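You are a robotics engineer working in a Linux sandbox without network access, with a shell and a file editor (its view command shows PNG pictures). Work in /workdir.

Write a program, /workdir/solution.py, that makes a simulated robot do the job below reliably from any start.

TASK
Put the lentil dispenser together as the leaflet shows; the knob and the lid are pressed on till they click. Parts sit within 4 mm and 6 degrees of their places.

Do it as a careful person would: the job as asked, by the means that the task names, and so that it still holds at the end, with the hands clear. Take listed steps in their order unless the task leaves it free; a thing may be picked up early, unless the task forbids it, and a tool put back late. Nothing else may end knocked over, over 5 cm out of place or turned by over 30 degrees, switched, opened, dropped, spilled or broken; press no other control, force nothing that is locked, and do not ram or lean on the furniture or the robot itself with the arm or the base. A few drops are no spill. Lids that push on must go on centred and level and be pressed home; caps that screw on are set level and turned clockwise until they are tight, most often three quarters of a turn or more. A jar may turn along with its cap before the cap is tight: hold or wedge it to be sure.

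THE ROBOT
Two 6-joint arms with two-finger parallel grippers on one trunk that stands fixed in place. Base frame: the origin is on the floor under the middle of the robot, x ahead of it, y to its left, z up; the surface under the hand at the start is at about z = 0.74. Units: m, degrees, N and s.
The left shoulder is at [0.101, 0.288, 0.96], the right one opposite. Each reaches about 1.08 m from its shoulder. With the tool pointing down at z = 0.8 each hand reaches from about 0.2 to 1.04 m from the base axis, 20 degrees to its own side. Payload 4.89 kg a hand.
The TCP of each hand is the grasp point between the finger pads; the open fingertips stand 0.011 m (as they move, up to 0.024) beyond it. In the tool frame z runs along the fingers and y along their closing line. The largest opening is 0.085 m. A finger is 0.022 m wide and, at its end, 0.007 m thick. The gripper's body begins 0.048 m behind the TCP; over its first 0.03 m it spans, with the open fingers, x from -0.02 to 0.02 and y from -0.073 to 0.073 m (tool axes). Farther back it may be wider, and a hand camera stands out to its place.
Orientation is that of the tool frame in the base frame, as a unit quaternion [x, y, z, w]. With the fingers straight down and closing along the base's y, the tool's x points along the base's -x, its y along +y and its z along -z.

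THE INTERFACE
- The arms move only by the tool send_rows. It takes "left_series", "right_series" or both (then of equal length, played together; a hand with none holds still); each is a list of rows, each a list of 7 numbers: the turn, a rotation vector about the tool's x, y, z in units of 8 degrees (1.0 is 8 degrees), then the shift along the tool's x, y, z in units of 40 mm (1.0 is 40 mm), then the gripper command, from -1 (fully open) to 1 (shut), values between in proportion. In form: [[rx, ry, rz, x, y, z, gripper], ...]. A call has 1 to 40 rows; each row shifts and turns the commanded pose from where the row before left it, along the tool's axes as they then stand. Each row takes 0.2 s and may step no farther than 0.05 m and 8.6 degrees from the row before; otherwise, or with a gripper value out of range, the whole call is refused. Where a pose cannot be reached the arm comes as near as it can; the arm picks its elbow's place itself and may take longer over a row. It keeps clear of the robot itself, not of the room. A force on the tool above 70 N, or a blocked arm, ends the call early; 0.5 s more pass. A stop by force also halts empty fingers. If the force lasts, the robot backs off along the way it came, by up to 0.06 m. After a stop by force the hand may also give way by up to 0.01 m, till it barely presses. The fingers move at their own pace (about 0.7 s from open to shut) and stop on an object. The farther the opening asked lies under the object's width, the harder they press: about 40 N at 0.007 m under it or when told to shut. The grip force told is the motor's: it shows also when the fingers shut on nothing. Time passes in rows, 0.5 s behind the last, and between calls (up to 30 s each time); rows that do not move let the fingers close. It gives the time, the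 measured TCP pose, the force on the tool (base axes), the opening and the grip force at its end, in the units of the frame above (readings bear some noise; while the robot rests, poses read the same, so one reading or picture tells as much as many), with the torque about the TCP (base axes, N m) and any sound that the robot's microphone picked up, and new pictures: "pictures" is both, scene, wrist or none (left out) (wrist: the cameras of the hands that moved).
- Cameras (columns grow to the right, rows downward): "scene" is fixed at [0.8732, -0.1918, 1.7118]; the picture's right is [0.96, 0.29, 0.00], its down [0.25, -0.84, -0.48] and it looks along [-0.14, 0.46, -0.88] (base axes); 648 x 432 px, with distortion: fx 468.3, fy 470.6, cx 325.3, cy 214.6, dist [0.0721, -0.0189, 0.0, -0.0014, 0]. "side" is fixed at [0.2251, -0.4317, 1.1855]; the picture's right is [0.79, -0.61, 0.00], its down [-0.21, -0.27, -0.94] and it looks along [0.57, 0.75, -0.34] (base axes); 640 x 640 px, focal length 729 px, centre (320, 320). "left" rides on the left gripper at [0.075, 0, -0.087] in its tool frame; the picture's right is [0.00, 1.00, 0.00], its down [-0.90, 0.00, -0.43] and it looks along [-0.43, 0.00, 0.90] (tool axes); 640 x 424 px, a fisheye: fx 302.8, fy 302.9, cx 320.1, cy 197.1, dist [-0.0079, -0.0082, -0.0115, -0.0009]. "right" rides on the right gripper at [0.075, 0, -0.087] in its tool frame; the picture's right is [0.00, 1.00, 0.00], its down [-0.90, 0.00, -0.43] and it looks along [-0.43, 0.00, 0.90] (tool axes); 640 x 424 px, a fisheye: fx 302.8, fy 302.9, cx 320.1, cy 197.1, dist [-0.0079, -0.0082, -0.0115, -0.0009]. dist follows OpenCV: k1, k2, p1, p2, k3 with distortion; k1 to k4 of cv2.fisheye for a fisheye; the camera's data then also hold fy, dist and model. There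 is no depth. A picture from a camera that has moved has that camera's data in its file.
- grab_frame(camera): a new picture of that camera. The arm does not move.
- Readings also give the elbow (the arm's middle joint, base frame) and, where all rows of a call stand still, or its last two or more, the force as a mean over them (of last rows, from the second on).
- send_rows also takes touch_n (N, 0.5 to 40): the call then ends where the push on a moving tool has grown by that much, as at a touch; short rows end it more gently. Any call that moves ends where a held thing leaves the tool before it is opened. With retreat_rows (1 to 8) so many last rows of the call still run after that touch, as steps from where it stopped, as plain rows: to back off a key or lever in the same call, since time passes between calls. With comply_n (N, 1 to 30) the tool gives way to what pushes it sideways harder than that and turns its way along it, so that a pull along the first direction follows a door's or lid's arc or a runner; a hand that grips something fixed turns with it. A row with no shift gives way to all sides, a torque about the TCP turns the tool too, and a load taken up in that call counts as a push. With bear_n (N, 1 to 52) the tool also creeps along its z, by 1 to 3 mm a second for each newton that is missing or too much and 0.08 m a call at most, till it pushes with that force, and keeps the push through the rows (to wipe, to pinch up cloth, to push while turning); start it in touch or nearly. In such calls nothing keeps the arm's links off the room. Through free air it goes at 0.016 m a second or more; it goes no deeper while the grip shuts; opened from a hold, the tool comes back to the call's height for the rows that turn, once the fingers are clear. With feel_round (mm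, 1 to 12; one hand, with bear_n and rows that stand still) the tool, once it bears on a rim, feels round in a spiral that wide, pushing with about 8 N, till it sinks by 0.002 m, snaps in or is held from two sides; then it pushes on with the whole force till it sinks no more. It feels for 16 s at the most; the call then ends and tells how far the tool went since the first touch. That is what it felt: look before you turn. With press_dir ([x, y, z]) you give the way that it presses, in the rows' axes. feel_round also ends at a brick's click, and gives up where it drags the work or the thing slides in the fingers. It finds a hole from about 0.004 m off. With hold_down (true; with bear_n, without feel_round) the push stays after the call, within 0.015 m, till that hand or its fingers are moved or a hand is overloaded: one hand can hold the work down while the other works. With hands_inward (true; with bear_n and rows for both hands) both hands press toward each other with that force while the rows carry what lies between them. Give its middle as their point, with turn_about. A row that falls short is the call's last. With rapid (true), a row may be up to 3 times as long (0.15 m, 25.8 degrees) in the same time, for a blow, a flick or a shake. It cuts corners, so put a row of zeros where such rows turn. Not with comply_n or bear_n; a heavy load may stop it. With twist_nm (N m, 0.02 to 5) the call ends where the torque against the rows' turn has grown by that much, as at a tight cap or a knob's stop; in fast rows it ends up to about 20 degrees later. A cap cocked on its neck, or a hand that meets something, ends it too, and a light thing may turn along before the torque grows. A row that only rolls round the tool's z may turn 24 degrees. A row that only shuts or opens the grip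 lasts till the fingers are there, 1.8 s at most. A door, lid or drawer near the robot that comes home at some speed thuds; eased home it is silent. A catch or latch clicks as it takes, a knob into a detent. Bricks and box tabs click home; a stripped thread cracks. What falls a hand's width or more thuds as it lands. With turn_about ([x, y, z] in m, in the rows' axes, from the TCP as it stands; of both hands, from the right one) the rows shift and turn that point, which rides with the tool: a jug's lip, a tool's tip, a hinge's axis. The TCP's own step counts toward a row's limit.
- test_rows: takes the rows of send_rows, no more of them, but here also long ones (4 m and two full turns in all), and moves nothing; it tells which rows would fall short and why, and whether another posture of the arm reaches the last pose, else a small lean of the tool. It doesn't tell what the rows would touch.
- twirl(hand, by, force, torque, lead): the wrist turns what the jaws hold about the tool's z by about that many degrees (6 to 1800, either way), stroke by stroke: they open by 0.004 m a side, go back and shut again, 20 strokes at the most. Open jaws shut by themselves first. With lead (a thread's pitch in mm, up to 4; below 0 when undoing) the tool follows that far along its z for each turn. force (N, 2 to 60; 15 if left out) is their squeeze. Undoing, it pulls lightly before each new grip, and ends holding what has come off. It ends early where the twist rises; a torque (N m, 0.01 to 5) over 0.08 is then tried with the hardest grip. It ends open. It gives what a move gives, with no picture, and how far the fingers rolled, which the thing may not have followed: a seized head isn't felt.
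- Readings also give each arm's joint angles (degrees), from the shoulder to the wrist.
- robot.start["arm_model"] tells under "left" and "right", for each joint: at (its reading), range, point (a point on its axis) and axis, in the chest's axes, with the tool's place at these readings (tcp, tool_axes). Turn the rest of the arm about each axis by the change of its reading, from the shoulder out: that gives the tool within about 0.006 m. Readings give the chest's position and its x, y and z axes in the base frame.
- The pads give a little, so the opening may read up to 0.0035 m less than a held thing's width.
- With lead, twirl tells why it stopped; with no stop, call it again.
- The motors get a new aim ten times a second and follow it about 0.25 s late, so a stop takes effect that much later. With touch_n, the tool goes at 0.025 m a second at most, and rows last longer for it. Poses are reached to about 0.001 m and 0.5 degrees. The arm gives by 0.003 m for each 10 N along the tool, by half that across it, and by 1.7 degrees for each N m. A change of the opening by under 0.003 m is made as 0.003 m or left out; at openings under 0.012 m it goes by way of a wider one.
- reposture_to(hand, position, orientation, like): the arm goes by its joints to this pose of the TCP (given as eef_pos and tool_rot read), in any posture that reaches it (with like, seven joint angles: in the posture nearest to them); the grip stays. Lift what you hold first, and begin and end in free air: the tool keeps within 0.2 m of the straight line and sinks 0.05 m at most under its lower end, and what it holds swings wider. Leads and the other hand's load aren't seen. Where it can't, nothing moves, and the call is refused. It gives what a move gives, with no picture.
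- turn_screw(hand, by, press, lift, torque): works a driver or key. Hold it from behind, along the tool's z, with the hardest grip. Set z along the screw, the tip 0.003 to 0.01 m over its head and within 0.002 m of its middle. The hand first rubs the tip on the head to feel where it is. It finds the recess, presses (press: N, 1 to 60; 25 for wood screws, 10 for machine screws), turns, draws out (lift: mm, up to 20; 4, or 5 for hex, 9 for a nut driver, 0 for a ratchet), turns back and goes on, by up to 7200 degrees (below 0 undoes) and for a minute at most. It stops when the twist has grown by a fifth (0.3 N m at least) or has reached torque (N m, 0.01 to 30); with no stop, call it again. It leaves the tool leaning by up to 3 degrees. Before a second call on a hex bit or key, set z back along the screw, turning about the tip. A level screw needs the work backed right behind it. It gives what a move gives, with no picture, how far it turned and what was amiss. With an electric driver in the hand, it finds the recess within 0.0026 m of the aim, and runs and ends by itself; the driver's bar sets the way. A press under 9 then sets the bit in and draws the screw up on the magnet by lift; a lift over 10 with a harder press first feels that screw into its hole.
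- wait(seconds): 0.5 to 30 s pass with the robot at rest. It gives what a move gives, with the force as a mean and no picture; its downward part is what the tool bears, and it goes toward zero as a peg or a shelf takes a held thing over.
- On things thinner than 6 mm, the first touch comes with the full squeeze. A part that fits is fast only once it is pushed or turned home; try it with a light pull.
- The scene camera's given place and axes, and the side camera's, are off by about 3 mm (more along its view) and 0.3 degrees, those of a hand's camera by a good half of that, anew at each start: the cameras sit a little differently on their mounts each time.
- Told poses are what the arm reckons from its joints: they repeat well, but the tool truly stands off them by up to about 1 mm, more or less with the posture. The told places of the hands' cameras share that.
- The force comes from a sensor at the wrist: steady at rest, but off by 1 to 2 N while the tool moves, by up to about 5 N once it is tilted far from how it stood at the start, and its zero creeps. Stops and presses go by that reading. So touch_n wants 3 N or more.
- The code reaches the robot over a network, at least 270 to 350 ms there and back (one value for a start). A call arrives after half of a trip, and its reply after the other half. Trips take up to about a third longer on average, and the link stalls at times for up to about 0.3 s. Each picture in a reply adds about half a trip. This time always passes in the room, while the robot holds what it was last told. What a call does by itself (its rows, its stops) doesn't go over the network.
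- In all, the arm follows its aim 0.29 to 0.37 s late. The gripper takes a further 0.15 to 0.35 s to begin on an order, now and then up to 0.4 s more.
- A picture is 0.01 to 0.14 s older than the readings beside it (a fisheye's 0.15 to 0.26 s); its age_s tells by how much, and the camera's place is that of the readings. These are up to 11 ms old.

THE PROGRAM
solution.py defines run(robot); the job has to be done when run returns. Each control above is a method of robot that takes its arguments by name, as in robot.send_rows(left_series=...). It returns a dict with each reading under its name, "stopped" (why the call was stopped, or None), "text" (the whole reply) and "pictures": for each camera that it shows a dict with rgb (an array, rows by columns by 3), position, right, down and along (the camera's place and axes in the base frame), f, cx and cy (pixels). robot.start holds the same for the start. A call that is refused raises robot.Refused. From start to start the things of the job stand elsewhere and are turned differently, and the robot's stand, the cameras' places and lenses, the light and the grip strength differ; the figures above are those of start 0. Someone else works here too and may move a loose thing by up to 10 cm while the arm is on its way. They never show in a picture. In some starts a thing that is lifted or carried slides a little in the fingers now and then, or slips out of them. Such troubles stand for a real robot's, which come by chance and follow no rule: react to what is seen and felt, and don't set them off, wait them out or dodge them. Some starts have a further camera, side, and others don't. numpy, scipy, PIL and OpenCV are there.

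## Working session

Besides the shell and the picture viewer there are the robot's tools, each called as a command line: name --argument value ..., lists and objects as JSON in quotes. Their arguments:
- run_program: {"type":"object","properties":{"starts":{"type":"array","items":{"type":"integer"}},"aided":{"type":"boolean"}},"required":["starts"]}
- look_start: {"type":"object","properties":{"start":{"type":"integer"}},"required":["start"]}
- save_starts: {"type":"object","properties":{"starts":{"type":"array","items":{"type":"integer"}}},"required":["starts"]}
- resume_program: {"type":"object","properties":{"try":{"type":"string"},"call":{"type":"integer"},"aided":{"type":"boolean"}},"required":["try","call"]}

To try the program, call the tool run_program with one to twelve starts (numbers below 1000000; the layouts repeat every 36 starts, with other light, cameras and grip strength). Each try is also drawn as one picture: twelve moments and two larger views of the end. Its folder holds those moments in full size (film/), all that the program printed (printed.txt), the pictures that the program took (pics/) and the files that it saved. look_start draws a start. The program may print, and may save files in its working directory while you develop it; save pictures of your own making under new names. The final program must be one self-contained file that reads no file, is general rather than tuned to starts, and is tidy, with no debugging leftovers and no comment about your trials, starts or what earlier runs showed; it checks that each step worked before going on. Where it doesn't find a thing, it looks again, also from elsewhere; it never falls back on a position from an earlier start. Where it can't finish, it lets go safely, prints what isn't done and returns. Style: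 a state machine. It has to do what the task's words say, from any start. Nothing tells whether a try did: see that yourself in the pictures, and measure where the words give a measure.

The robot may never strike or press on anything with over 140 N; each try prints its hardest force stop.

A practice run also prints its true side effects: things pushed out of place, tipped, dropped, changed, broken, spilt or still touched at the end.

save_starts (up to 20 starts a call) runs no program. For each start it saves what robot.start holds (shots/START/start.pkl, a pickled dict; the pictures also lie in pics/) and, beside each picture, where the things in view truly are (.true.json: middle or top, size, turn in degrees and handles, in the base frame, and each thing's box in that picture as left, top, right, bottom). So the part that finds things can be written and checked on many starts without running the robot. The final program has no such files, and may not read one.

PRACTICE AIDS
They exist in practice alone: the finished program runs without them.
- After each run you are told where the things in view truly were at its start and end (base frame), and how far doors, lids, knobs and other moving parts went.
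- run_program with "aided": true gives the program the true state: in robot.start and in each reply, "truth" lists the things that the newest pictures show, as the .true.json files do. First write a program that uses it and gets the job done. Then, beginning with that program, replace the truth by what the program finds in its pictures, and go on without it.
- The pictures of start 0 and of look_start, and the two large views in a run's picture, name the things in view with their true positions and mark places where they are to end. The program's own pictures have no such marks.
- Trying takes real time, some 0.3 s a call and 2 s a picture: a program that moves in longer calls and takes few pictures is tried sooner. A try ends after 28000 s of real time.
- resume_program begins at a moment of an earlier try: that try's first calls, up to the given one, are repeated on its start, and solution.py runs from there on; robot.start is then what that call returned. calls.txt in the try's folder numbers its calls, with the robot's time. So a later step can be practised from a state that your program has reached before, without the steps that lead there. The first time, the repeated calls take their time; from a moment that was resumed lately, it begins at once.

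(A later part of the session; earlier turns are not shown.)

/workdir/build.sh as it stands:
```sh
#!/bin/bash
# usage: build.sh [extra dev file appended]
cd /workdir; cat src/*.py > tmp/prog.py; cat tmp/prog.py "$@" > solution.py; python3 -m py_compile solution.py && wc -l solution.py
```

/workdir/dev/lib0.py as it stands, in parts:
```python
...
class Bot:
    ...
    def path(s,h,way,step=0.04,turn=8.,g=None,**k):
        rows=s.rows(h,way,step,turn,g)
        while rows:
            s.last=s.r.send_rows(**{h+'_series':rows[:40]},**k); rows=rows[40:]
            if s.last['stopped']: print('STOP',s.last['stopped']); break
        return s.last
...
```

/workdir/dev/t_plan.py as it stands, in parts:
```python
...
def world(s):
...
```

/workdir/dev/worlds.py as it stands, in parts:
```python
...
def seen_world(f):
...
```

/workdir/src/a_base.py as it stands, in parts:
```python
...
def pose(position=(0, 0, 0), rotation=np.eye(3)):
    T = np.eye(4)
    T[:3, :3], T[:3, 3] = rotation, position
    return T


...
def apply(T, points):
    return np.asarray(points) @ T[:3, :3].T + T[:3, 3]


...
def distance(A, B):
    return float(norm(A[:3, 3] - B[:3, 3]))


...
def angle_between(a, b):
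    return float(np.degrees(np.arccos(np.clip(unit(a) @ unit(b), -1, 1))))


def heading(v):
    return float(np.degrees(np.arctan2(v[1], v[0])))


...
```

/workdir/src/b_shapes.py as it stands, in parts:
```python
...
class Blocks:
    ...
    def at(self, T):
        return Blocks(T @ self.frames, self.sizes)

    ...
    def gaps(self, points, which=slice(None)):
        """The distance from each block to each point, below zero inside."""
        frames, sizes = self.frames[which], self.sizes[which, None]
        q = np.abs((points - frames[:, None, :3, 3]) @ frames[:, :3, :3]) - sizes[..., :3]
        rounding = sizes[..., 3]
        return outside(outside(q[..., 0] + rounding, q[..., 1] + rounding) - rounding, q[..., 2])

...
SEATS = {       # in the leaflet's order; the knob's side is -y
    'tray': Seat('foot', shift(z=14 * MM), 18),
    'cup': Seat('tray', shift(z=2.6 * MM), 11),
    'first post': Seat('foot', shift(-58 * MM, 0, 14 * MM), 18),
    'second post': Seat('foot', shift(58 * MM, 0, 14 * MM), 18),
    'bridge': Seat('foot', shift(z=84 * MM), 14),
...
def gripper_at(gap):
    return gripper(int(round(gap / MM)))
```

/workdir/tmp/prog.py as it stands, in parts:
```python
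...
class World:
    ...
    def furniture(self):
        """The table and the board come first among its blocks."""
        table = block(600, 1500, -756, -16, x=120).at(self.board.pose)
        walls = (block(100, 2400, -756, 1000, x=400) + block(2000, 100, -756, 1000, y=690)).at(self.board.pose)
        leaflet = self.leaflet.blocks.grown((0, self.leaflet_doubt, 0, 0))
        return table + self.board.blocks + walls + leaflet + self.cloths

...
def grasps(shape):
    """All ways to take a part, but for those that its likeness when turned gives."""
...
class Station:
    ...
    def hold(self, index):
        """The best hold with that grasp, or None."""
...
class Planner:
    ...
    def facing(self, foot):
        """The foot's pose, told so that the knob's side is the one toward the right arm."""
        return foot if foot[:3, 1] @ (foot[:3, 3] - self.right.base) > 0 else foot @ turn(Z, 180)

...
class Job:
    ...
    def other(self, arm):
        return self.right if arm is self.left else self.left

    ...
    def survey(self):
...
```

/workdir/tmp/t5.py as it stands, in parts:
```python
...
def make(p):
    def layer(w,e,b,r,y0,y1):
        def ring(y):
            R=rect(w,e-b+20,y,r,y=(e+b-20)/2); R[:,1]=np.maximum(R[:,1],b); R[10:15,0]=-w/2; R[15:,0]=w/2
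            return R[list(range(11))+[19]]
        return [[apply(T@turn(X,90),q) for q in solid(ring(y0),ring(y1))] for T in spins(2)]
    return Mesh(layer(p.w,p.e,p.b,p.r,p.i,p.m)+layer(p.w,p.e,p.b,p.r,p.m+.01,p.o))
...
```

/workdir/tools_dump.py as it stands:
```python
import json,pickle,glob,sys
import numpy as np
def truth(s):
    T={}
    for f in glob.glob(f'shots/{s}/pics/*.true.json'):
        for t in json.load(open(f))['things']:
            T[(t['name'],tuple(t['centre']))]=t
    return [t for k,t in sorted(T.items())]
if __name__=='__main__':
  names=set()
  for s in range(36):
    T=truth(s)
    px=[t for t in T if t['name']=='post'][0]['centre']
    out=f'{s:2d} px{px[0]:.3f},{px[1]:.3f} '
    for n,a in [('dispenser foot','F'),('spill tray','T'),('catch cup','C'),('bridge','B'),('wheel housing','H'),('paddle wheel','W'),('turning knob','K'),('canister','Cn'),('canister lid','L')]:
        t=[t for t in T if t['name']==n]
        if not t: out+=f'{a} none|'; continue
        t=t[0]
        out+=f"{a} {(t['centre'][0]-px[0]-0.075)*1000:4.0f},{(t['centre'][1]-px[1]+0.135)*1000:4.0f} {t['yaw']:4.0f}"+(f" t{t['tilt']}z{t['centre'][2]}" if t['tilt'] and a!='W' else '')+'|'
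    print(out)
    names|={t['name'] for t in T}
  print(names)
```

```bash
cd /workdir; cat src/g_job.py; cat dev/probe.py
```

```text
# ------------------------------------------------------------ the state machine

SURVEY = (('right', -0.29, -30), ('right', -0.29, 20), ('right', -0.29, 75), ('left', -0.12, -75), ('left', -0.05, -10),
          ('left', 0.03, 70), ('left', 0.3, 70), ('left', 0.3, 0), ('left', 0.28, -70))    # hand, y on the board, yaw
NUDGES = ((0, 0), (0, 0), (1, 0), (-1, 0), (0, 1), (0, -1), (1.5, 1.5), (-1.5, -1.5), (1.5, -1.5), (-1.5, 1.5))
SEARCHES, SETBACKS = 3, 7       # for each part, before the job is given up
GIVE_ALONG, GIVE_ACROSS = 0.3 * MM, 0.15 * MM       # how far an arm gives for each newton


class GiveUp(Exception):
    pass


class Job:
    """Each state is a method that does one step, checks it, and returns the next state."""

    def __init__(self, robot):
        self.robot = robot
        self.left, self.right = Arm(robot, 'left'), Arm(robot, 'right')
        self.world = self.planner = self.move = None
        self.in_hand = None         # the held part's pose in the tool frame
        self.weight = 0.0
        self.holding_housing = False
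        self.misses = 0             # of the seat, with the present grasp
        self.searches, self.setbacks = Counter(), Counter()

    def run(self):
        state = self.locate_board
        while state:
            try:
                state = state()
            except (Trouble, GiveUp, self.robot.Refused) as trouble:
                state = self.after(trouble, state)

    def after(self, trouble, state):
        print(f'{state.__name__}: {trouble}')
        name = self.move.name if self.move else 'search'
        self.setbacks[name] += 1
        if state == self.finish:
            return self.report
        if isinstance(trouble, GiveUp) or self.setbacks[name] > SETBACKS:
            return self.finish
        return self.recover

    @property
    def arm(self):
        return self.move.arm

    @property
    def part(self):
        return self.world.parts[self.move.name]

    def other(self, arm):
        return self.right if arm is self.left else self.left

    # ---- moving and looking

    def obstacles(self, arm):
        """What an arm has to keep clear of, the other hand included."""
        other = self.other(arm)
        held = [self.part] if self.in_hand is not None else []
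        return self.world.obstacles(held) + hand_blocks(other.tool, other.gap)

    def travel(self, arm, goal):
        load = apply(self.in_hand, self.part.shape.points) if self.in_hand is not None and arm is self.arm else None
        gap = arm.gap if load is not None else max(arm.gap, arm.opening)
        legs = route(arm, arm.aim, goal, gap, self.obstacles(arm), load)
        if legs is None:
            raise Trouble(f'the {arm.side} hand has no clear way')
        arm.follow([T for start, end, laps in legs for T in glide(start, end, 0.04 if load is None else 0.03, laps)] + [goal])
        if distance(arm.tool, goal) > 6 * MM:
            raise Trouble(f'the {arm.side} hand did not get where it was sent')

    def park(self, arm):
        if distance(arm.tool, arm.rest) > 0.02:
            self.travel(arm, arm.rest)

    def look(self, arm):
        view, other = arm.look(), self.other(arm)
        view.hands.append((gripper_at(other.gap)[2], other.tool))
        return view

    def tour(self, stops):
        """Pictures of each (arm, target, reach, yaw) that can be got at."""
        views = []
        for arm, target, reach, yaw in stops:
            self.park(self.other(arm))
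            goal = viewpoint(arm, target, reach, yaw, self.obstacles(arm))
            if goal is not None:
                arm.opening = OPEN
                self.travel(arm, goal)
                views.append(self.look(arm))
        return views

    def survey_stops(self, x=0.02, stretch=1.0, more_yaw=0):
        return [(getattr(self, side), apply(self.world.board.pose, (x, stretch * y, 0)), 0.31, yaw + more_yaw)
                for side, y, yaw in SURVEY]

    def measure_dispenser(self, view, doubt):
        """Brings the parts that are seated so far in line with a view; doubt is in mm."""
        parts = self.world.dispenser()
        slop = spread(doubt, doubt, doubt / 2, 0.1, 0.1, 1)
        fit = Fit(parts, slop, [view], self.world.covers(parts)).settle(int(4 * doubt))
        if fit.score() < LIKELY:
            self.world.lose(self.world.parts['foot'])
            raise Trouble('the dispenser is not where it stood')
        motion = fit.motion
        for part in parts:
            part.pose = motion @ part.pose

    def measure_in_hand(self, view):
        part = self.part
        part.pose = view.tool @ self.in_hand
        frame = view.tool @ shift(z=tip_reach(self.arm.gap) - 8 * MM)
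        fit = Fit([part], spread(1, 0.3, 1.5, 0.5, 1.5, 1), [view], frame=frame).settle(6)
        slid = Fit([part], spread(3, 0.3, 8, 0.5, 8, 1.5), [view], frame=frame).settle(60)
        fit = slid if slid.score() > fit.score() + 0.08 else fit
        if fit.score() < 0.25:
            raise Trouble(f'the {part.name} is not seen in the hand')
        part.pose = fit.pose
        self.in_hand = inverse(view.tool) @ part.pose

    def goal_tool(self):
        """The tool's pose with the held part at its goal."""
        move = self.move
        goal = self.world.seat(self.part) if move.final and move.name in SEATS else move.goal
        return goal @ move.put.turn @ inverse(move.pick.turn) @ inverse(self.in_hand)

    def way_in(self):
        """The direction in which the held part goes to its goal, and how far it has to go from where it waits."""
        if not (self.move.final and self.move.name in SEATS):
            return -Z, 0.025
        seat = SEATS[self.move.name]
        return self.world.parts[seat.carrier].pose[:3, :3] @ seat.way, seat.travel * MM + HOVER

    # ---- states: finding the parts

    def locate_board(self):
        arms = {'left': self.left, 'right': self.right}
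        views = [View(picture, arms.get(camera)) for camera, picture in self.robot.start['pictures'].items()]
        for yaw in (0, -40, 40, None):
            board, contrast = find_board(views)
            if contrast > 0.05:
                self.world = World(board)
                self.planner = Planner(self.world, self.left, self.right)
                return self.survey
            for arm in arms.values() if yaw is not None else ():
                arm.follow(glide(arm.aim, tool_pose(arm.rest[:3, 3] + 0.12 * Z, yaw, 15)))
                views.append(arm.look())
        raise GiveUp('the board with the parts is not found')

    def survey(self):
        views = self.tour(self.survey_stops())
        for arm in (self.left, self.right):
            aim_camera(arm, [view for view in views if view.arm is arm][:3])
        scene = View(self.robot.start['pictures']['scene'])
        self.world.measure_furniture(scene, [view for view in views if view.arm is self.left])
        chart = Chart(views, self.world.board.pose)
        self.world.mark_cloth(chart)
        self.world.find(chart)
        return self.choose

    def search(self):
        """Looks for a missing part, first round where it was last seen, then all over from ever other sides."""
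        world = self.world
        part = min(world.missing(), key=lambda part: self.searches[part.name])
        self.searches[part.name] += 1
        count = self.searches[part.name]
        if count == 1 and part.name in world.last_seen:
            target = np.r_[world.last_seen[part.name][:2], BOARD_Z]
            arm = self.left if world.board.pose[1, 3] - target[1] < 0.2 else self.right
            stops = [(arm, target, 0.3, heading(target - arm.base) + yaw) for yaw in (-70, 0, 70)]
        else:
            stops = self.survey_stops(*((0.08, 1.3, 30) if count % 2 else (-0.03, 1.1, -25)))
        world.find(Chart(self.tour(stops), world.board.pose))
        foot = world.parts['foot']
        if foot.pose is not None and any(part.seated and part.pose is None for part in world.parts.values()):
            foot.pose, foot.seated = self.planner.facing(foot.pose), True
            for part in world.parts.values():
                part.pose = world.seat(part) if part.seated and part is not foot else part.pose
        return self.choose

    def choose(self):
        world = self.world
        due = next((part for part in world.parts.values() if not part.seated), None)
        if due is None:
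            return self.finish
        if any(self.searches[part.name] < SEARCHES for part in world.missing()):
            return self.search
        if due.pose is None:
            raise GiveUp(f'the {due.name} is not found')
        self.move, self.misses = self.planner.next_move(due), 0
        if self.move is None:
            raise GiveUp(f'there is no way to bring the {due.name} to its place')
        return self.approach if self.move.grasp else self.view_foot

    def view_foot(self):
        self.tour([(self.left, self.part.centre, 0.22, 0)])
        return self.check

    # ---- states: taking a part

    def pick_tool(self):
        return self.part.pose @ self.move.pick.turn @ self.move.grasp.tool

    def approach(self):
        """Goes to where the hand looks at the part, and measures it anew."""
        arm, part = self.arm, self.part
        self.park(self.other(arm))
        arm.opening = self.move.pick.opening
        self.travel(arm, self.pick_tool() @ shift(z=-BACK_OFF))
        views, others = [self.look(arm)], self.world.covers([part])
        fits = [fit_resting(twin, views, others, 3.5, 16) for twin in doubles(part)]
        fit = max(fits, key=lambda fit: fit.score() + 0.03 * (fit is fits[0]))
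        if fit.score() < LIKELY:
            self.world.lose(part)
            raise Trouble(f'the {part.name} is no longer where it was')
        self.searches[part.name] = 0
        off, turned = misfit(part, fit.pose)
        part.pose = fit.pose
        if off > 8 * MM or turned > 10:
            raise Trouble(f'the {part.name} lies otherwise than it seemed')
        return self.grasp

    def grasp(self):
        arm, part, grasp = self.arm, self.part, self.move.grasp
        arm.reach(self.pick_tool() @ shift(z=-0.045))
        if arm.feel(arm.tool[:3, 2] * 0.045, touch_n=6) and distance(arm.tool, self.pick_tool()) > 3 * MM:
            raise Trouble(f'the hand met something on its way to the {part.name}')
        view = self.look(arm)
        fit = fit_resting(part, [view], self.world.covers([part]), 1.0, 4)
        if fit.score() < 0.25:
            self.world.lose(part)
            raise Trouble(f'the {part.name} is not between the fingers')
        part.pose = fit.pose
        unloaded = arm.steady_force()
        arm.set_gap(0)
        if not -4.5 * MM < arm.gap - grasp.width < 2.5 * MM:
            raise Trouble(f'the fingers did not close squarely on the {part.name}')
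        grip = inverse(arm.tool) @ self.pick_tool()
        square = pose(grip[:3, 3] * (1, 0, 1)) @ align(grip[:3, 1], Y) @ pose(rotation=grip[:3, :3])
        self.in_hand = square @ inverse(self.move.pick.turn @ grasp.tool)
        arm.follow(glide(arm.aim, moved(arm.aim, 0.03 * Z), 0.015), free=False)
        self.weight = max(0.0, float((unloaded - arm.steady_force())[2]))
        return self.hold_housing if self.move.final and part.name == 'knob' else self.carry

    def hold_housing(self):
        """The left hand takes hold of the housing, to bear the push on the knob."""
        left, housing = self.left, self.world.parts['housing']
        left.opening = OPEN
        self.travel(left, holding_pose(housing.pose) @ shift(z=-BACK_OFF))
        self.measure_dispenser(self.look(left), 2)
        left.reach(holding_pose(housing.pose) @ shift(z=-0.045))
        self.holding_housing = True
        if left.feel(-0.045 * Z, touch_n=6):
            raise Trouble('the hand met something on its way to the housing')
        left.set_gap(0)
        if abs(left.gap - 55 * MM) > 3.5 * MM:
            raise Trouble('the fingers did not close squarely on the housing')
        return self.carry

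    # ---- states: putting it in

    def carry(self):
        way, length = self.way_in()
        self.travel(self.arm, moved(self.goal_tool(), -way * length))
        return self.aim

    def aim(self):
        """Measures the part in the hand and its seat in one picture, until the hand stands before the seat."""
        arm = self.arm
        for _ in range(4):
            view = self.look(arm)
            if abs(arm.gap - self.move.grasp.width) > 6 * MM:
                raise Dropped('the fingers have closed further')
            self.measure_in_hand(view)
            if self.move.final and self.move.name in SEATS:
                self.measure_dispenser(view, 2 if arm is self.left else 4)
            way, length = self.way_in()
            waiting = moved(self.goal_tool(), -way * length)
            if distance(arm.tool, waiting) < 2.5 * MM and angle(arm.tool, waiting) < 2:
                return self.insert
            if (clearance(arm, self.goal_tool(), arm.gap, self.obstacles(arm)) < -MM
                    or arm.posture(self.goal_tool()).slack[0] < 0):
                break
            arm.reach(waiting)
        raise Trouble(f'the {self.move.name} cannot be put in as it lies in the hand')

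    def insert(self):
        """Lowers the part until it bears, and presses it home if it is one that clicks."""
        arm, move = self.arm, self.move
        seat = SEATS.get(move.name) if move.final else None
        way, length = self.way_in()
        across = align(-Z, way) @ turn(Z, heading(self.world.parts['foot'].pose[:3, 0]) if seat and way[2] < -0.9 else 0)
        goal = moved(self.goal_tool(), across[:3, :2] @ NUDGES[self.misses] * 1.5 * MM)
        arm.reach(moved(goal, -way * (length - HOVER / 2)))
        zero, arm.clicked = arm.steady_force(), False
        arm.feel(way * (length - HOVER / 2 + 4 * MM), touch_n=4)
        short = self.press(goal, way, zero, seat)
        if arm.clicked if seat and seat.clicks else abs(short) < (2 if seat else 6) * MM:
            return self.release
        print(f'the {move.name} stopped {short / MM:.1f} mm short')
        self.misses += 1
        arm.follow(glide(arm.aim, moved(goal, -way * length), 0.01))
        if self.misses >= (len(NUDGES) if seat else 2):
            raise Trouble(f'the {move.name} does not go in')
        return self.aim

    def press(self, goal, way, zero, seat):
        """Pushes on in small steps, giving way sideways, and lets up again; tells how far short of the goal it got."""
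        arm, holder = self.arm, self.left if self.holding_housing else None
        anchor, clicks = holder and holder.tool, bool(seat and seat.clicks)
        for _ in range(45):
            load = zero - arm.steady_force()
            push = load @ way - (0 if holder else self.weight)
            short = (goal[:3, 3] - arm.tool[:3, 3]) @ way + ((holder.tool - anchor)[:3, 3] @ way if holder else 0)
            entered = seat and short < (seat.travel - 2) * MM
            enough = 60 if clicks and entered else 3 if not seat or short < MM else 14 if entered else 7
            if push > enough or arm.clicked or short < -8 * MM:
                break
            yielding = np.clip(-(load - way * (load @ way)) * 0.7 * GIVE_ACROSS, -MM, MM)
            ways = {arm: [moved(arm.aim, way * 1.2 * MM + yielding)]}
            if holder:
                drift = (holder.tool - anchor)[:3, 3] @ way
                ways[holder] = [moved(holder.aim, -way * (0.6 * drift + MM * (push > 3)))]
            send(ways, free=False)
        if arm.clicked:
            arm.follow([moved(arm.aim, way * 1.5 * MM)], free=False)
        send({hand: list(line(hand.aim, hand.tool, 0.03, 8)) * 1 for hand in [arm]} if not holder else
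             {hand: between(hand.aim, hand.tool if hand is arm else anchor, (0.25, 0.5, 0.75, 1)) for hand in (arm, holder)}, free=False)
        return short

    def release(self):
        arm, part = self.arm, self.part
        part.pose, self.in_hand = arm.tool @ self.in_hand, None
        self.let_go(arm, self.move.put.opening)
        if self.holding_housing:
            self.park(arm)
            self.free_housing()
        return self.check

    def let_go(self, arm, opening):
        arm.set_gap(opening)
        arm.follow([*glide(arm.aim, arm.aim @ shift(z=-BACK_OFF), 0.02), arm.aim @ shift(z=-BACK_OFF)])

    def free_housing(self):
        self.left.feel(-3 * MM * Z, touch_n=5)
        self.holding_housing = False
        self.let_go(self.left, OPEN)

    def check(self):
        """Looks at the part where it was left; it counts as seated if it is seen in its place."""
        world, move, part = self.world, self.move, self.part
        view = self.look(self.left if move.final else self.arm)
        if move.final and move.name in SEATS:
            self.measure_dispenser(view, 2)
            seat = world.seat(part)
            part.pose = seat
            fit = Fit([part], spread(1.5, 1.5, 1, 1, 1, 2), [view], world.covers([part])).settle(8)
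            off, turned = misfit(part.at(fit.pose), seat)
            part.seated = SEATS[part.name].clicks or fit.score() > 0.3 and off < 3.2 * MM and turned < 5
            if part.seated:
                print(f'the {part.name} is in its place')
                return self.choose
        else:
            part.pose = part.pose if move.grasp is None else nearest_like(part.at(move.goal), part.pose)
            fit = fit_resting(part, [view], world.covers([part]), 3.5, 16)
        part.pose = fit.pose
        if fit.score() < LIKELY:
            world.lose(part)
        elif part.name == 'foot':
            part.pose, part.seated = self.planner.facing(part.pose), True
        if part.pose is None or move.final and not part.seated:
            raise Trouble(f'the {part.name} is not seen where it should be')
        return self.choose

    # ---- states: when something went wrong, and the end

    def recover(self):
        """Empties the hands and brings them into free air."""
        for arm in (self.left, self.right):
            arm.steady_force()
        if self.in_hand is not None and abs(self.arm.gap - self.move.grasp.width) > 6 * MM:
            self.part.pose, self.in_hand = self.arm.tool @ self.in_hand, None
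            self.world.lose(self.part)
            self.arm.opening = self.move.pick.opening
        if self.holding_housing:
            self.free_housing()
        if self.in_hand is not None:
            return self.set_aside
        for arm in (self.left, self.right):
            if self.world and clearance(arm, arm.tool, arm.gap, self.obstacles(arm), None) < 0.02 or arm.opening == 0:
                self.let_go(arm, max(arm.opening, self.move.pick.opening if self.move and self.move.pick else OPEN))
        return self.choose if self.world and self.world.known() else self.survey if self.world else self.locate_board

    def set_aside(self):
        """Finds a free spot for the part as it lies in the hand, so that it can be taken anew."""
        arm, part, move = self.arm, self.part, self.move
        self.park(self.other(arm))
        obstacles = self.obstacles(arm)
        for up in part.shape.ups:
            for spot, like in product(self.planner.free_spots(part, up, obstacles), part.shape.turns):
                tool = spot.pose @ like @ inverse(self.in_hand)
                if (angle_between(tool[:3, 2], -Z) < 62 and arm.posture([tool, tool @ shift(z=-BACK_OFF)]).slack.min() > 0.01
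                        and clearance(arm, tool, move.pick.opening, obstacles) > 1.5 * MM):
                    put = Hold(0.0, like @ move.pick.turn, tool, move.pick.opening)
                    self.move, self.misses = Move(arm, part.name, move.grasp, move.pick, put, spot.pose, 0.0), 0
                    return self.carry
        raise GiveUp(f'there is no room to put the {part.name} down')

    def finish(self):
        """Lets go of whatever is still held, on what lies beneath, and takes the hands away."""
        if self.holding_housing:
            self.free_housing()
        if self.in_hand is not None:
            arm = self.arm
            arm.feel(Z * (TABLE_Z - arm.tool[2, 3]), touch_n=4 + self.weight)
            self.part.pose, self.in_hand = arm.tool @ self.in_hand, None
            self.let_go(arm, self.move.pick.opening)
        for arm in (self.left, self.right) if self.world else ():
            self.park(arm)
        return self.report

    def report(self):
        left_out = [name for name in SEATS if not (self.world and self.world.parts[name].seated)]
        print(f'Not done: the {", the ".join(left_out)}.' if left_out else 'The dispenser is put together.')


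def run(robot):
    Job(robot).run()


# ======== dev instrumentation (not part of the final program)
import pickle,time,traceback
NAMES={'dispenser foot':'foot','spill tray':'tray','catch cup':'cup','post':'post','bridge':'bridge','wheel housing':'housing','paddle wheel':'wheel','turning knob':'knob','canister':'canister','canister lid':'lid'}
np.set_printoptions(suppress=True,precision=1,linewidth=200)
class Spy:
    def __init__(s,r): s.r=r; s.start=r.start; s.Refused=r.Refused; s.t=0; s.n=0; s.truth=[]
    def send_rows(s,**k):
        o=s.r.send_rows(**k); s.t=o['t']; s.n+=1
        h=[l for l in o['text'].split('\n') if l.startswith('heard')]
        if h or o['stopped'] and 'as was asked' not in o['stopped']: print('   call',s.n,h,o['stopped'])
        return o
    def grab_frame(s,**k):
        o=s.r.grab_frame(**k); s.truth=o.get('truth',[]); s.n+=1; return o
LOG=[]
_settle=Fit.settle; FITS=[]
def settle(self,tries=1):
    _settle(self,tries); self.sc=self.score(); FITS.append(self); del FITS[:-4]; return self
Fit.settle=settle
class Probe(Job):
    def look(s,arm):
        v=Job.look(s,arm); s.looked=True
        LOG.append(dict(state=s.state,side=arm.side,pic=v.picture,gap=arm.gap,truth=s.robot.truth,mount=arm.mount,name=s.move and s.move.name,in_hand=s.in_hand,n=s.robot.n,
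            other=(s.other(arm).tool,s.other(arm).gap),poses={k:p.pose for k,p in s.world.parts.items()},seated=[k for k,p in s.world.parts.items() if p.seated],board=s.world.board.pose))
        return v
    def err(s,p):
        c=[t for t in s.robot.truth if NAMES.get(t['name'])==p.name.split()[-1]]
        if not c or p.pose is None: return ''
        t=min(c,key=lambda t:norm(np.array(t['centre'])-p.centre))
        return f"{p.name[:4]}{(p.centre-t['centre'])*1e3} y{t['yaw']:.0f} t{t['tilt']}"
    def press(s,goal,way,zero,seat):
        a=s.arm; n=s.robot.n; d0=(goal[:3,3]-a.tool[:3,3])@way; sf=a.steady_force; tr=[]
        def spy(): f=sf(); l=zero-f; tr.append(f"{(goal[:3,3]-a.tool[:3,3])@way*1e3:.1f}:{l@way:.0f}/{norm(l-way*(l@way)):.0f}"); return f
        a.steady_force=spy
        try: r=Job.press(s,goal,way,zero,seat)
        finally: del a.steady_force; print('     press',' '.join(tr),'lat',(a.tool-goal)[:3,3]*1e3)
        return r
    def run(s):
        state=s.locate_board; t00=time.time()
        while state:
            s.state=state.__name__; s.looked=False; t0=time.process_time(); held=s.in_hand
            try: nxt=state()
            except (Trouble,GiveUp,s.robot.Refused) as e: nxt=s.after(e,state)
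            except Exception: traceback.print_exc(); nxt=None
            m=s.move; x=''
            if s.state=='choose' and m and m.grasp and nxt==s.approach: x=f"{m.name} {m.arm.side} final={m.final} lean {angle_between(m.pick.tool[:3,2],-Z):.0f}/{angle_between(m.put.tool[:3,2],-Z):.0f} open {m.pick.opening*1e3:.0f} c{m.cost:.1f}"
            if s.looked and m and s.state not in('search','survey','view_foot'):
                x=' '.join(f'{f.sc:.2f}' for f in FITS[-{'aim':3,'check':2}.get(s.state,1):])+' '+s.err(s.part)
                if s.state in('aim','check') and m.name in SEATS: x+=' '+s.err(s.world.parts[SEATS[m.name].carrier])
                if s.state=='check': f=FITS[-1]; x+=f' tw{np.r_[f.twist[:3]*1e3,np.degrees(f.twist[3:])]}'
                if s.state=='aim' and held is not None and s.in_hand is not None: w=twist_between(np.eye(4),s.in_hand@inverse(held)); x+=f' slip{np.r_[w[:3]*1e3,np.degrees(w[3:])]}'
                if s.state=='grasp': x+=f' gap{s.arm.gap*1e3:.1f} w{s.weight:.1f}'
            if s.state in('survey','search'): x='missing '+str([p.name for p in s.world.missing()])
            if x: print(f'[{s.robot.n} t{s.robot.t:.0f}] {s.state} {x}'+(f' cpu{time.process_time()-t0:.0f}' if time.process_time()-t0>4 else ''))
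            if s.looked: LOG[-1]['after']={k:p.pose for k,p in s.world.parts.items()}
            state=nxt
        pickle.dump(dict(log=LOG,start=s.robot.start,mounts=dict(left=s.left.mount,right=s.right.mount)),open('log.pkl','wb')); print('real s',round(time.time()-t00),'setbacks',dict(s.setbacks))
def run(robot): Probe(Spy(robot)).run()
```

```bash
cd /workdir; cat dev/data.py dev/worlds.py dev/t_plan.py dev/t_find.py dev/bundle.py dev/sheet.py; cat tmp/t6.py; ls runs; cat runs/015_start9/printed.txt | head -80
```

```text
import sys,pickle,glob,time; sys.path[:0]=['/workdir/tmp','/workdir/dev']
from prog import *
from sheet import load,grid
NAMES={'dispenser foot':'foot','spill tray':'tray','catch cup':'cup','post':'post','bridge':'bridge','wheel housing':'housing','paddle wheel':'wheel','turning knob':'knob','canister':'canister','canister lid':'lid'}
class Rb: pass
def survey(f):
    d=load(f); r=Rb(); r.start=d['start']; A={s:Arm(r,s) for s in('left','right')}
    B,sc=find_board([View(p,A.get(k)) for k,p in r.start['pictures'].items()])
    V=[View(v['pic'],A[v['side']]) for v in d['views']]
    T={(t['name'],tuple(t['centre'])):t for v in d['views'] for t in v['truth']}
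    return r,list(A.values()),B,V,list(T.values())
def draw(fit,view,px=300,g=.7,k=0):
    tr=fit.trace(fit.things[k],view)
    if tr is None: return np.zeros((px,px,3),np.uint8)
    off,plain,P,_=fit.measure(tr,2); uv=view.project(P)
    lo=uv.min(0)-10;hi=uv.max(0)+10;s=px/(hi-lo).max()
    im=cv2.warpAffine(view.picture['rgb'],np.array([[s,0,-lo[0]*s],[0,s,-lo[1]*s]]),(px,px),flags=cv2.INTER_CUBIC)
    im=(255*(im/255.)**g).astype(np.uint8)[:,:,::-1].copy()
    for u,o,p,t in zip((uv-lo)*s,off,plain,tr.trust):
        good=p*np.exp(-.5*(o/1.1)**4)>.5
        cv2.circle(im,(int(u[0]*8),int(u[1]*8)),9 if t>.5 else 5,(0,255,0) if good else (0,0,255) if t>0 else (255,128,0),-1,cv2.LINE_AA,3)
    return im
def true_pose(t):
    """pose of a truth entry; tilted ones only roughly (None)"""
    n=NAMES.get(t['name']); c=np.array(t['centre'])
    if n=='wheel': return pose(c)@turn(Z,t['yaw']+90)@turn(Y,-90)@turn(Z,90)
    if t['tilt']: return None
    return shift(c[0],c[1],t['foot_top_z'][0])@turn(Z,t['yaw'])
def error(thing,T):
    """(dx,dy,dz mm, yaw deg, tilt est, tilt true) of an estimate against the truth list"""
    c=[t for t in T if NAMES.get(t['name'])==thing.name.split()[-1]]
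    if not c: return None
    t=min(c,key=lambda t:norm(np.array(t['centre'])-thing.centre))
    per=360/(thing.shape.turns[:,2,2]>.99).sum(); n=NAMES[t['name']]
    yaw=heading(thing.pose[:3,2])-t['yaw']+90 if n=='wheel' else heading(thing.pose[:3,0])-t['yaw']
    if n=='wheel': per=360
    return np.r_[(thing.centre-t['centre'])*1e3,0 if per<20 else (yaw+per/2)%per-per/2,angle_between(thing.pose[:3,2],Z),t['tilt']]
def true_things(T):
    out=[Thing(NAMES[t['name']],SHAPES[NAMES[t['name']]],true_pose(t)) for t in T if t['name'] in NAMES]
    b=[t for t in T if 'board' in t['name']][0]
    return [t for t in out if t.pose is not None]+[Thing('board',BOARD,shift(*b['centre'][:2],BOARD_Z)@turn(Z,b['yaw']+90))]
"""caches World objects' poses found from the saved surveys"""
import sys; sys.path[:0]=['/workdir/dev']
from data import *
import os
def seen_world(f):
    r,A,B,V,T=survey(f); c=f.replace('survey.pkl','world.pkl')
    W=World(B)
    if not os.path.exists(c):
        for a in A: aim_camera(a,[v for v in V if v.arm is a][:3])
        W.measure_furniture(View(r.start['pictures']['scene']),V[3:]); ch=Chart(V,W.board.pose); W.mark_cloth(ch); W.find(ch)
        pickle.dump((W.board.pose,W.leaflet.pose,W.leaflet_doubt,W.cloths.frames,W.cloths.sizes,{k:p.pose for k,p in W.parts.items()}),open(c,'wb'))
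    W.board.pose,W.leaflet.pose,W.leaflet_doubt,a,b,P=load(c); W.cloths=Blocks(a,b)
    for k in P: W.parts[k].pose=P[k]
    return W,*A
import sys; sys.path[:0]=['/workdir/dev','/workdir']
from data import *
from tools_dump import truth
def world(s):
    T=truth(s); p=[t for t in T if t['name']=='post'][0]['centre']; W=World(shift(p[0]+.075,p[1]-.135,BOARD_Z)); W.leaflet_doubt=.005
    posts=['first post','second post']
    for t in T:
        n=NAMES.get(t['name'])
        if not n: continue
        th=W.parts[posts.pop(0) if n=='post' else n]; P=true_pose(t); c=np.array(t['centre'])
        if P is None:
            o=W.overhang(c); out=np.eye(3)[o.argmax()]*np.sign(c-W.board.pose[:3,3])
            R=turn(Z,t['yaw'])
            if n=='bridge':
                e=max((R[:3,0],-R[:3,0]),key=lambda e:W.overhang(c+.058*e).max()); R=turn(np.cross(Z,e),8)@R
            elif t['tilt']>=90: R=R@turn(Y,t['tilt'])
            else: R=turn(np.cross(Z,out),t['tilt'])@R
            P=pose(c)@R@pose(-th.shape.mesh.centre)
        th.pose=P
    if s in (0,4): W.leaflet.pose=W.leaflet.pose@shift(y=-.005)
    n=[t for t in T if 'napk' in t['name']]
    if n: W.cloths=block(120,200,0,50,40).at(shift(n[0]['centre'][0]-.005,n[0]['centre'][1]+.015,TABLE_Z)@turn(Z,60))
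    r=Rb(); r.start=load(f'/workdir/shots/{s}/start.pkl')
    return W,Arm(r,'left'),Arm(r,'right')
def lean(h): return round(angle_between(h.tool[:3,2],-Z))
if __name__=='__main__':
  for s in map(int,sys.argv[1:]):
    W,L,R=world(s); P=Planner(W,L,R); t0=time.time(); foot=W.parts['foot']
    out=f'{s}'
    for n,th in W.parts.items():
        for k in range(5):
            t0=time.time(); m=P.next_move(th); t0=time.time()-t0
            if m is None: out+=f' {n}:NONE'; th.pose=th.pose if n=='foot' else W.seat(th); break
            if m.name=='foot': out+=f' foot d{distance(m.goal,foot.pose)*1e3:.0f} a{misfit(foot,m.goal)[1]:.0f} {t0:.0f}s'
            elif not m.final or lean(m.pick)>(35 if n=='knob' else 20) or m.cost>4.5 or t0>5: out+=f' | {m.name[:4]}{"" if m.final else ">"}{m.arm.side[0]} {lean(m.pick)}/{lean(m.put)} c{m.cost:.0f}'+(f' {t0:.0f}s' if t0>3 else '')
            W.parts[m.name].pose=m.goal
            if m.final: break
        th.seated=True
    print(out,flush=True)
import sys; sys.path[:0]=['/workdir/dev']
from data import *
np.set_printoptions(suppress=True)
for f in sorted(glob.glob('/workdir/runs/01[34]*/survey.pkl'))[int(sys.argv[1])::2]:
    r,A,B,V,T=survey(f); t0=time.time()
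    for a in A: aim_camera(a,[v for v in V if v.arm is a][:3])
    W=World(B); t1=time.time(); W.measure_furniture(View(r.start['pictures']['scene']),V[3:]); t2=time.time(); ch=Chart(V,W.board.pose); W.mark_cloth(ch); W.find(ch); t3=time.time()
    b=[t for t in T if 'board' in t['name']][0]; l=[t for t in T if 'leaflet' in t['name']]
    print(f[14:26],'t %.1f %.1f %.1f'%(t1-t0,t2-t1,t3-t2),'board',((W.board.pose[:2,3]-b['centre'][:2])*1e3).round(1),'leaf',W.leaflet_doubt,(W.cloths.sizes[:,:2]*2).round(2),(W.cloths.frames[:,:2,3]).round(2),[t['centre'][:2] for t in T if 'napk' in t['name']][:1],[((W.leaflet.pose[:2,3]-t['centre'][:2])*1e3).round() for t in l[:1]])
    out=''
    for p in W.parts.values():
        if p.pose is None: out+=f' {p.name}:MISSING'; continue
        e=error(p,T); sc=Fit([p],LOOSE,best_views(V,p.centre),W.covers([p])).score()
        out+=f' {p.name[:3]} {sc:.2f}'+(' !'+str(e.round(1)) if norm(e[:3])>4 or abs(e[3])>5 or abs(e[4]-e[5])>3 else '')
    print(out)
"""generic: refit the dims of a parametric mesh to many Fits (each one thing, own pose prior)."""
from data import *
from types import SimpleNamespace as NS
def bundle(fits,make,dims,fixed=(),radii=(3,3,2.5,2,2,1.5,1.5),sig=1.0):
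    D0=dict(dims); dims=dict(dims); free=[k for k in dims if k not in fixed]
    for R in radii:
        mesh=make(NS(**dims)); ms=[make(NS(**{**dims,k:dims[k]+.001})) for k in free]
        H=np.eye(len(free))/sig**2; b=-np.array([dims[k]-D0[k] for k in free])/sig**2; keep=[]
        E=mesh.edges; Ld=E[:,1]-E[:,0]
        for f in fits:
            f.things[0].shape=Shape(mesh,None,f.things[0].shape.tone); f.retrace(); F=twisted(f.frame,f.twist)
            A=np.diag(f.slop**-2); a=-f.twist/f.slop**2; C=np.zeros((6,len(free)))
            for tr in f.traces:
                off,plain,P,gain=f.measure(tr,R); w=.5*np.sqrt(plain*(.15+tr.trust))/(1+(off/(.3*R+.2))**2)
                rows=np.c_[gain@F[:3,:3],np.cross(P-F[:3,3],gain)@F[:3,:3]]*w[:,None]
                t=np.clip(dot(tr.points[:,None]-E[:,0],Ld)/dot(Ld,Ld),0,1); k=norm(E[:,0]+t[...,None]*Ld-tr.points[:,None]).argmin(1); t=t[np.arange(len(k)),k][:,None]
                g=gain@f.pose[:3,:3]
                D=np.array([dot(g,(m.edges[k,0]-E[k,0])*(1-t)+(m.edges[k,1]-E[k,1])*t)/.001 if len(m.edges)==len(E) else 0*off for m in ms]).T*w[:,None]
                A=A+rows.T@rows; a=a+rows.T@(off*w); C+=rows.T@D; H+=D.T@D; b+=D.T@(off*w)
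            Ai=np.linalg.inv(A); H-=C.T@Ai@C; b-=C.T@Ai@a; keep.append((f,Ai,a,C))
        d=np.linalg.solve(H,b)
        for f,Ai,a,C in keep: f.twist=f.twist+Ai@(a-C@d)
        for k,v in zip(free,d): dims[k]+=v
    sd=np.sqrt(np.diag(np.linalg.inv(H)))
    print(' '.join(f'{k}={dims[k]:.1f}'+('?' if s>.25 else '') for k,s in zip(free,sd)),'| scores',np.percentile([f.score() for f in fits],[0,10,50,100]).round(2))
    return dims
import sys; sys.path.insert(0,'/workdir/dev')
from cam import *; import pickle
def crop(pic,c,half,px=480,gamma=0.8):
    p=np.array(pic['position']); a=np.array(c)-p; a/=np.linalg.norm(a)
    u=np.array(pic['right'])-a*(a@pic['right']); u/=np.linalg.norm(u); v=np.cross(a,u)
    u,v=-u,-v
    im=rectify(pic,np.array(c)-u*half-v*half,u,v,px,px,2*half/px)
    return (255*(im/255.)**gamma).astype(np.uint8)[:,:,::-1].copy()
def grid(ims,n):
    ims=list(ims)
    while len(ims)%n: ims.append(np.zeros_like(ims[0]))
    return np.vstack([np.hstack(ims[i:i+n]) for i in range(0,len(ims),n)])
def load(f): return pickle.load(open(f,'rb'))
import sys; sys.path[:0]=['/workdir/dev']
from worlds import *
np.set_printoptions(suppress=True,precision=3)
W,L,R=seen_world('runs/014_start60/survey.pkl'); P=Planner(W,L,R)
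w=W.parts['wheel']; print(w.pose); 
st=Station(L,w,W.obstacles([w])); b=st.costs.min(1); print(len(b),np.sort(b)[:8],[st.hold(i) and st.hold(i).cost for i in np.argsort(b)[:8]])
foot=W.parts['foot']; print(foot.pose)
t=time.time(); print(P.workable(P.facing(foot.pose),4),P.within_reach(P.facing(foot.pose)),time.time()-t)
ob=W.obstacles([foot]); st=Station(L,foot,ob); b=st.costs.min(1); print(len(b),np.sort(b)[:8],[st.hold(i) and st.hold(i).cost for i in np.argsort(b)[:8]])
for n in SHAPES: print(n,len(grasps(SHAPES[n])),end=' ')
003_start26
004_start9
005_start9
006_start24
007_start24
008_start24
009_start24
010_start24
011_start12
012_start0
012_start15
012_start17
012_start26
013_start0
013_start15
013_start17
013_start26
014_start40
014_start44
014_start48
014_start56
014_start57
014_start60
014_start65
014_start71
015_start9
[20 t42] survey missing [] cpu16
[20 t42] choose wheel left final=False lean 0/0 open 85 c0.1 cpu272
[22 t76] approach 0.52 whee[-0.1 -0.9 -0.7] y-90 t90
[29 t91] grasp 0.73 whee[-0.1 -1.  -0.6] y-90 t90 gap75.5 w0.7
[31 t95] aim 0.03 0.76 0.76 whee[ 0.6 -1.  -0.7] y0 t90 hous[-0.4 -1.3  0.3] y-90 t0 slip[-0.2 -0.2  0.1 -0.   0.7  0. ]
     press -0.3:-1/0 -0.2:2/1 -0.2:4/1 lat [-0.9  0.3 -0.2]
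check: the wheel is not seen where it should be
Traceback (most recent call last):
  File "solution.py", line 1995, in run
    def run(robot): Probe(Spy(robot)).run()
                    ~~~~~~~~~~~~~~~~~~~~~^^
  File "solution.py", line 1985, in run
    x=' '.join(f'{f.score():.2f}' for f in FITS[-{'aim':3,'check':2}.get(s.state,1):])+' '+s.err(s.part)
      ~~~~~~~~^^^^^^^^^^^^^^^^^^^^^^^^^^^^^^^^^^^^^^^^^^^^^^^^^^^^^^^^^^^^^^^^^^^^^^^^
  File "solution.py", line 1985, in <genexpr>
    x=' '.join(f'{f.score():.2f}' for f in FITS[-{'aim':3,'check':2}.get(s.state,1):])+' '+s.err(s.part)
                  ~~~~~~~^^
  File "solution.py", line 891, in score
    offset, plain, _, _ = self.measure(trace, 2)
                          ~~~~~~~~~~~~^^^^^^^^^^
  File "solution.py", line 837, in measure
    view, T = trace.view, self.motion @ trace.thing.pose
                          ~~~~~~~~~~~~^~~~~~~~~~~~~~~~~~
ValueError: matmul: Input operand 1 does not have enough dimensions (has 0, gufunc core with signature (n?,k),(k,m?)->(n?,m?) requires 1)
```

```bash
cd /workdir; ./build.sh; cat > tmp/t6.py <<'E'
import sys; sys.path[:0]=['/workdir/dev']
from worlds import *
np.set_printoptions(suppress=True,precision=3)
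W,L,R=seen_world('runs/014_start60/survey.pkl'); P=Planner(W,L,R)
self=P
place=P.facing(W.parts['foot'].pose)
parts = {name: thing.at(thing.pose) for name, thing in self.world.parts.items()}
parts['foot'].pose, stations = place, []
for name, seat in SEATS.items():
    thing, carrier = parts[name], parts[seat.carrier].pose
    others = [other.blocks for other in parts.values() if other is not thing and other.pose is not None]
    obstacles = sum(others, self.world.furniture())
    stations.append((name+' seat', self.seat_station, thing.at(thing.pose), carrier, obstacles))
    if thing.pose is not None and distance(thing.pose, place) < 0.2:
        stations.append((name+' pick', Station, self.right if name == 'knob' else self.left, thing.at(thing.pose), obstacles))
    thing.pose = carrier @ seat.place
for n,make,*a in stations:
    t=time.time(); st=make(*a); b=st.costs.min(1)+[g.cost for g in st.grasps]; t1=time.time()
    print(n,len(b),np.sort(b)[:5],[st.hold(i) and round(st.hold(i).cost,1) for i in np.argsort(b)[:5]],'%.2f %.2f'%(t1-t,time.time()-t1))
E
python3 tmp/t6.py
```

```text
1936 solution.py
tray seat 96 [0.025 0.025 0.325 0.325 0.579] [np.float64(1.5), np.float64(1.5), np.float64(0.2), np.float64(0.2), None] 0.12 0.14
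tray pick 96 [0.125 0.125 0.425 0.425 0.662] [np.float64(0.1), np.float64(0.1), np.float64(0.1), np.float64(0.1), np.float64(0.7)] 0.00 0.05
cup seat 144 [0.    0.    0.3   0.3   0.562] [np.float64(0.0), np.float64(0.0), np.float64(0.0), np.float64(0.0), np.float64(0.6)] 0.24 0.05
first post seat 142 [0.001 0.001 0.563 0.563 0.563] [np.float64(0.0), np.float64(0.0), np.float64(0.6), np.float64(0.6), None] 0.18 0.04
first post pick 142 [0.    0.    0.563 0.563 0.563] [None, None, None, None, None] 0.00 0.02
second post seat 142 [0.003 0.003 0.564 0.564 0.564] [np.float64(0.0), np.float64(0.0), np.float64(0.6), np.float64(0.6), None] 0.00 0.04
second post pick 142 [0.    0.    0.563 0.563 0.563] [np.float64(0.0), np.float64(0.0), np.float64(0.6), np.float64(0.6), None] 0.00 0.03
bridge seat 234 [0.025 0.025 0.325 0.325 0.579] [np.float64(0.0), np.float64(0.0), np.float64(0.0), np.float64(0.0), np.float64(0.6)] 0.56 0.03
housing seat 272 [0.002 0.002 0.325 0.325 0.564] [np.float64(0.0), np.float64(0.0), np.float64(0.0), np.float64(0.0), np.float64(0.6)] 0.43 0.04
wheel seat 48 [0.024 0.024 0.024 0.024 0.024] [np.float64(0.0), np.float64(0.0), np.float64(0.0), np.float64(0.0), np.float64(0.0)] 0.08 0.04
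wheel pick 48 [0.087 0.087 0.087 0.087 0.087] [np.float64(9.0), np.float64(9.0), np.float64(9.0), np.float64(9.0), np.float64(9.0)] 0.00 0.07
knob seat 192 [0.    0.    0.3   0.3   0.562] [np.float64(0.0), np.float64(0.0), np.float64(0.0), np.float64(0.0), np.float64(0.6)] 0.25 0.12
canister seat 78 [0.002 0.002 0.564 0.564 0.565] [np.float64(0.0), np.float64(0.0), np.float64(0.6), np.float64(0.6), np.float64(0.6)] 0.12 0.02
lid seat 112 [0.    0.    0.    0.    0.002] [np.float64(0.0), np.float64(0.0), np.float64(0.0), np.float64(0.0), np.float64(0.0)] 0.32 0.03
```

```bash
cd /workdir; cat >> tmp/t6.py <<'E'
for n,p in W.parts.items(): print(n,p.pose[:3,3],round(heading(p.pose[:3,0])),round(heading(p.pose[:3,2])),round(angle_between(p.pose[:3,2],Z)))
print(W.board.pose[:3,3])
for n,make,*a in stations:
  if n in('first post pick','wheel pick'):
    st=make(*a); b=st.costs.min(1)+[g.cost for g in st.grasps]
    for i in np.argsort(b)[:2]:
      for k in np.argsort(st.costs[i])[:4]:
        T=st.tools[i,k]; pts=apply(T,gripper_at(st.grasps[i].width)[1]); g=st.obstacles.gaps(pts); j,m=np.unravel_index(g.argmin(),g.shape)
        print(n,i,k,round(st.costs[i,k],2),T[:3,3],T[:3,0],round(g.min()*1e3,1),st.obstacles.frames[j][:3,3],st.obstacles.sizes[j],gripper_at(st.grasps[i].width)[1][m])
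E
python3 tmp/t6.py | tail -29; python3 dev/t_plan.py 24 9
```

```text
lid seat 112 [0.    0.    0.    0.    0.002] [np.float64(0.0), np.float64(0.0), np.float64(0.0), np.float64(0.0), np.float64(0.0)] 0.32 0.03
foot [0.699 0.319 0.755] 123 50 0
tray [0.849 0.436 0.755] 100 44 0
cup [0.762 0.6   0.756] 0 -107 0
first post [0.699 0.515 0.756] 4 -15 0
second post [0.699 0.515 0.756] 4 -14 0
bridge [0.876 0.654 0.756] 62 20 0
housing [0.87  0.149 0.756] 136 -101 0
wheel [0.712 0.185 0.774] -90 180 90
knob [ 0.69  -0.084  0.74 ] 0 -5 0
canister [0.905 0.003 0.756] 68 -25 0
lid [0.754 0.013 0.756] 56 -13 0
[0.772 0.32  0.756]
first post pick 23 2 0.0 [0.699 0.515 0.837] [-0.998 -0.063  0.   ] -0.0 [0.699 0.515 0.798] [0.005 0.005 0.042 0.   ] [-0.004  0.005 -0.002]
first post pick 23 3 0.06 [0.699 0.515 0.837] [ 0.063 -0.998 -0.   ] -0.0 [0.699 0.515 0.798] [0.005 0.005 0.042 0.   ] [ 0.004 -0.005  0.025]
first post pick 23 1 0.26 [0.699 0.515 0.837] [-0.063  0.998  0.   ] -0.0 [0.699 0.515 0.798] [0.005 0.005 0.042 0.   ] [-0.004  0.005  0.025]
first post pick 23 0 1.4 [0.699 0.515 0.837] [ 0.998  0.063 -0.   ] -0.0 [0.699 0.515 0.798] [0.005 0.005 0.042 0.   ] [ 0.004 -0.005 -0.002]
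first post pick 22 0 0.0 [0.699 0.515 0.837] [-0.998 -0.063  0.   ] -0.0 [0.699 0.515 0.798] [0.005 0.005 0.042 0.   ] [-0.004  0.005 -0.002]
first post pick 22 1 0.06 [0.699 0.515 0.837] [ 0.063 -0.998 -0.   ] -0.0 [0.699 0.515 0.798] [0.005 0.005 0.042 0.   ] [ 0.004 -0.005  0.025]
first post pick 22 3 0.26 [0.699 0.515 0.837] [-0.063  0.998  0.   ] -0.0 [0.699 0.515 0.798] [0.005 0.005 0.042 0.   ] [-0.004  0.005  0.025]
first post pick 22 2 1.4 [0.699 0.515 0.837] [ 0.998  0.063 -0.   ] -0.0 [0.699 0.515 0.798] [0.005 0.005 0.042 0.   ] [ 0.004 -0.005 -0.002]
wheel pick 9 5 0.09 [0.712 0.185 0.78 ] [ 0.002  1.    -0.   ] -3.9 [0.699 0.319 0.884] [0.028 0.028 0.025 0.   ] [ 0.104 -0.022 -0.086]
wheel pick 9 4 9.01 [0.712 0.181 0.777] [0.001 0.5   0.866] 5.9 [0.772 0.32  0.748] [0.15  0.385 0.008 0.   ] [-0.01   0.045  0.013]
wheel pick 9 0 inf [0.712 0.19  0.777] [ 0.001  0.5   -0.866] -19.3 [0.699 0.319 0.884] [0.028 0.028 0.025 0.   ] [-0.035 -0.015 -0.155]
wheel pick 9 1 inf [0.712 0.19  0.772] [-0.001 -0.5   -0.866] -146.0 [0.892 0.319 0.37 ] [0.3  0.75 0.37 0.  ] [ 0.032  0.032 -0.3  ]
wheel pick 33 2 0.09 [0.712 0.185 0.78 ] [ 0.002  1.    -0.   ] -3.9 [0.699 0.319 0.884] [0.028 0.028 0.025 0.   ] [ 0.104 -0.022 -0.086]
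wheel pick 33 1 9.01 [0.712 0.181 0.777] [0.001 0.5   0.866] 5.9 [0.772 0.32  0.748] [0.15  0.385 0.008 0.   ] [-0.01   0.045  0.013]
wheel pick 33 0 inf [0.712 0.181 0.772] [-0.001 -0.5    0.866] -146.0 [0.892 0.319 0.37 ] [0.3  0.75 0.37 0.  ] [-0.032  0.032 -0.3  ]
wheel pick 33 3 inf [0.712 0.19  0.777] [ 0.001  0.5   -0.866] -19.3 [0.699 0.319 0.884] [0.028 0.028 0.025 0.   ] [-0.035 -0.015 -0.155]
24 foot d0 a0 3s
9 foot d0 a10 0s
```

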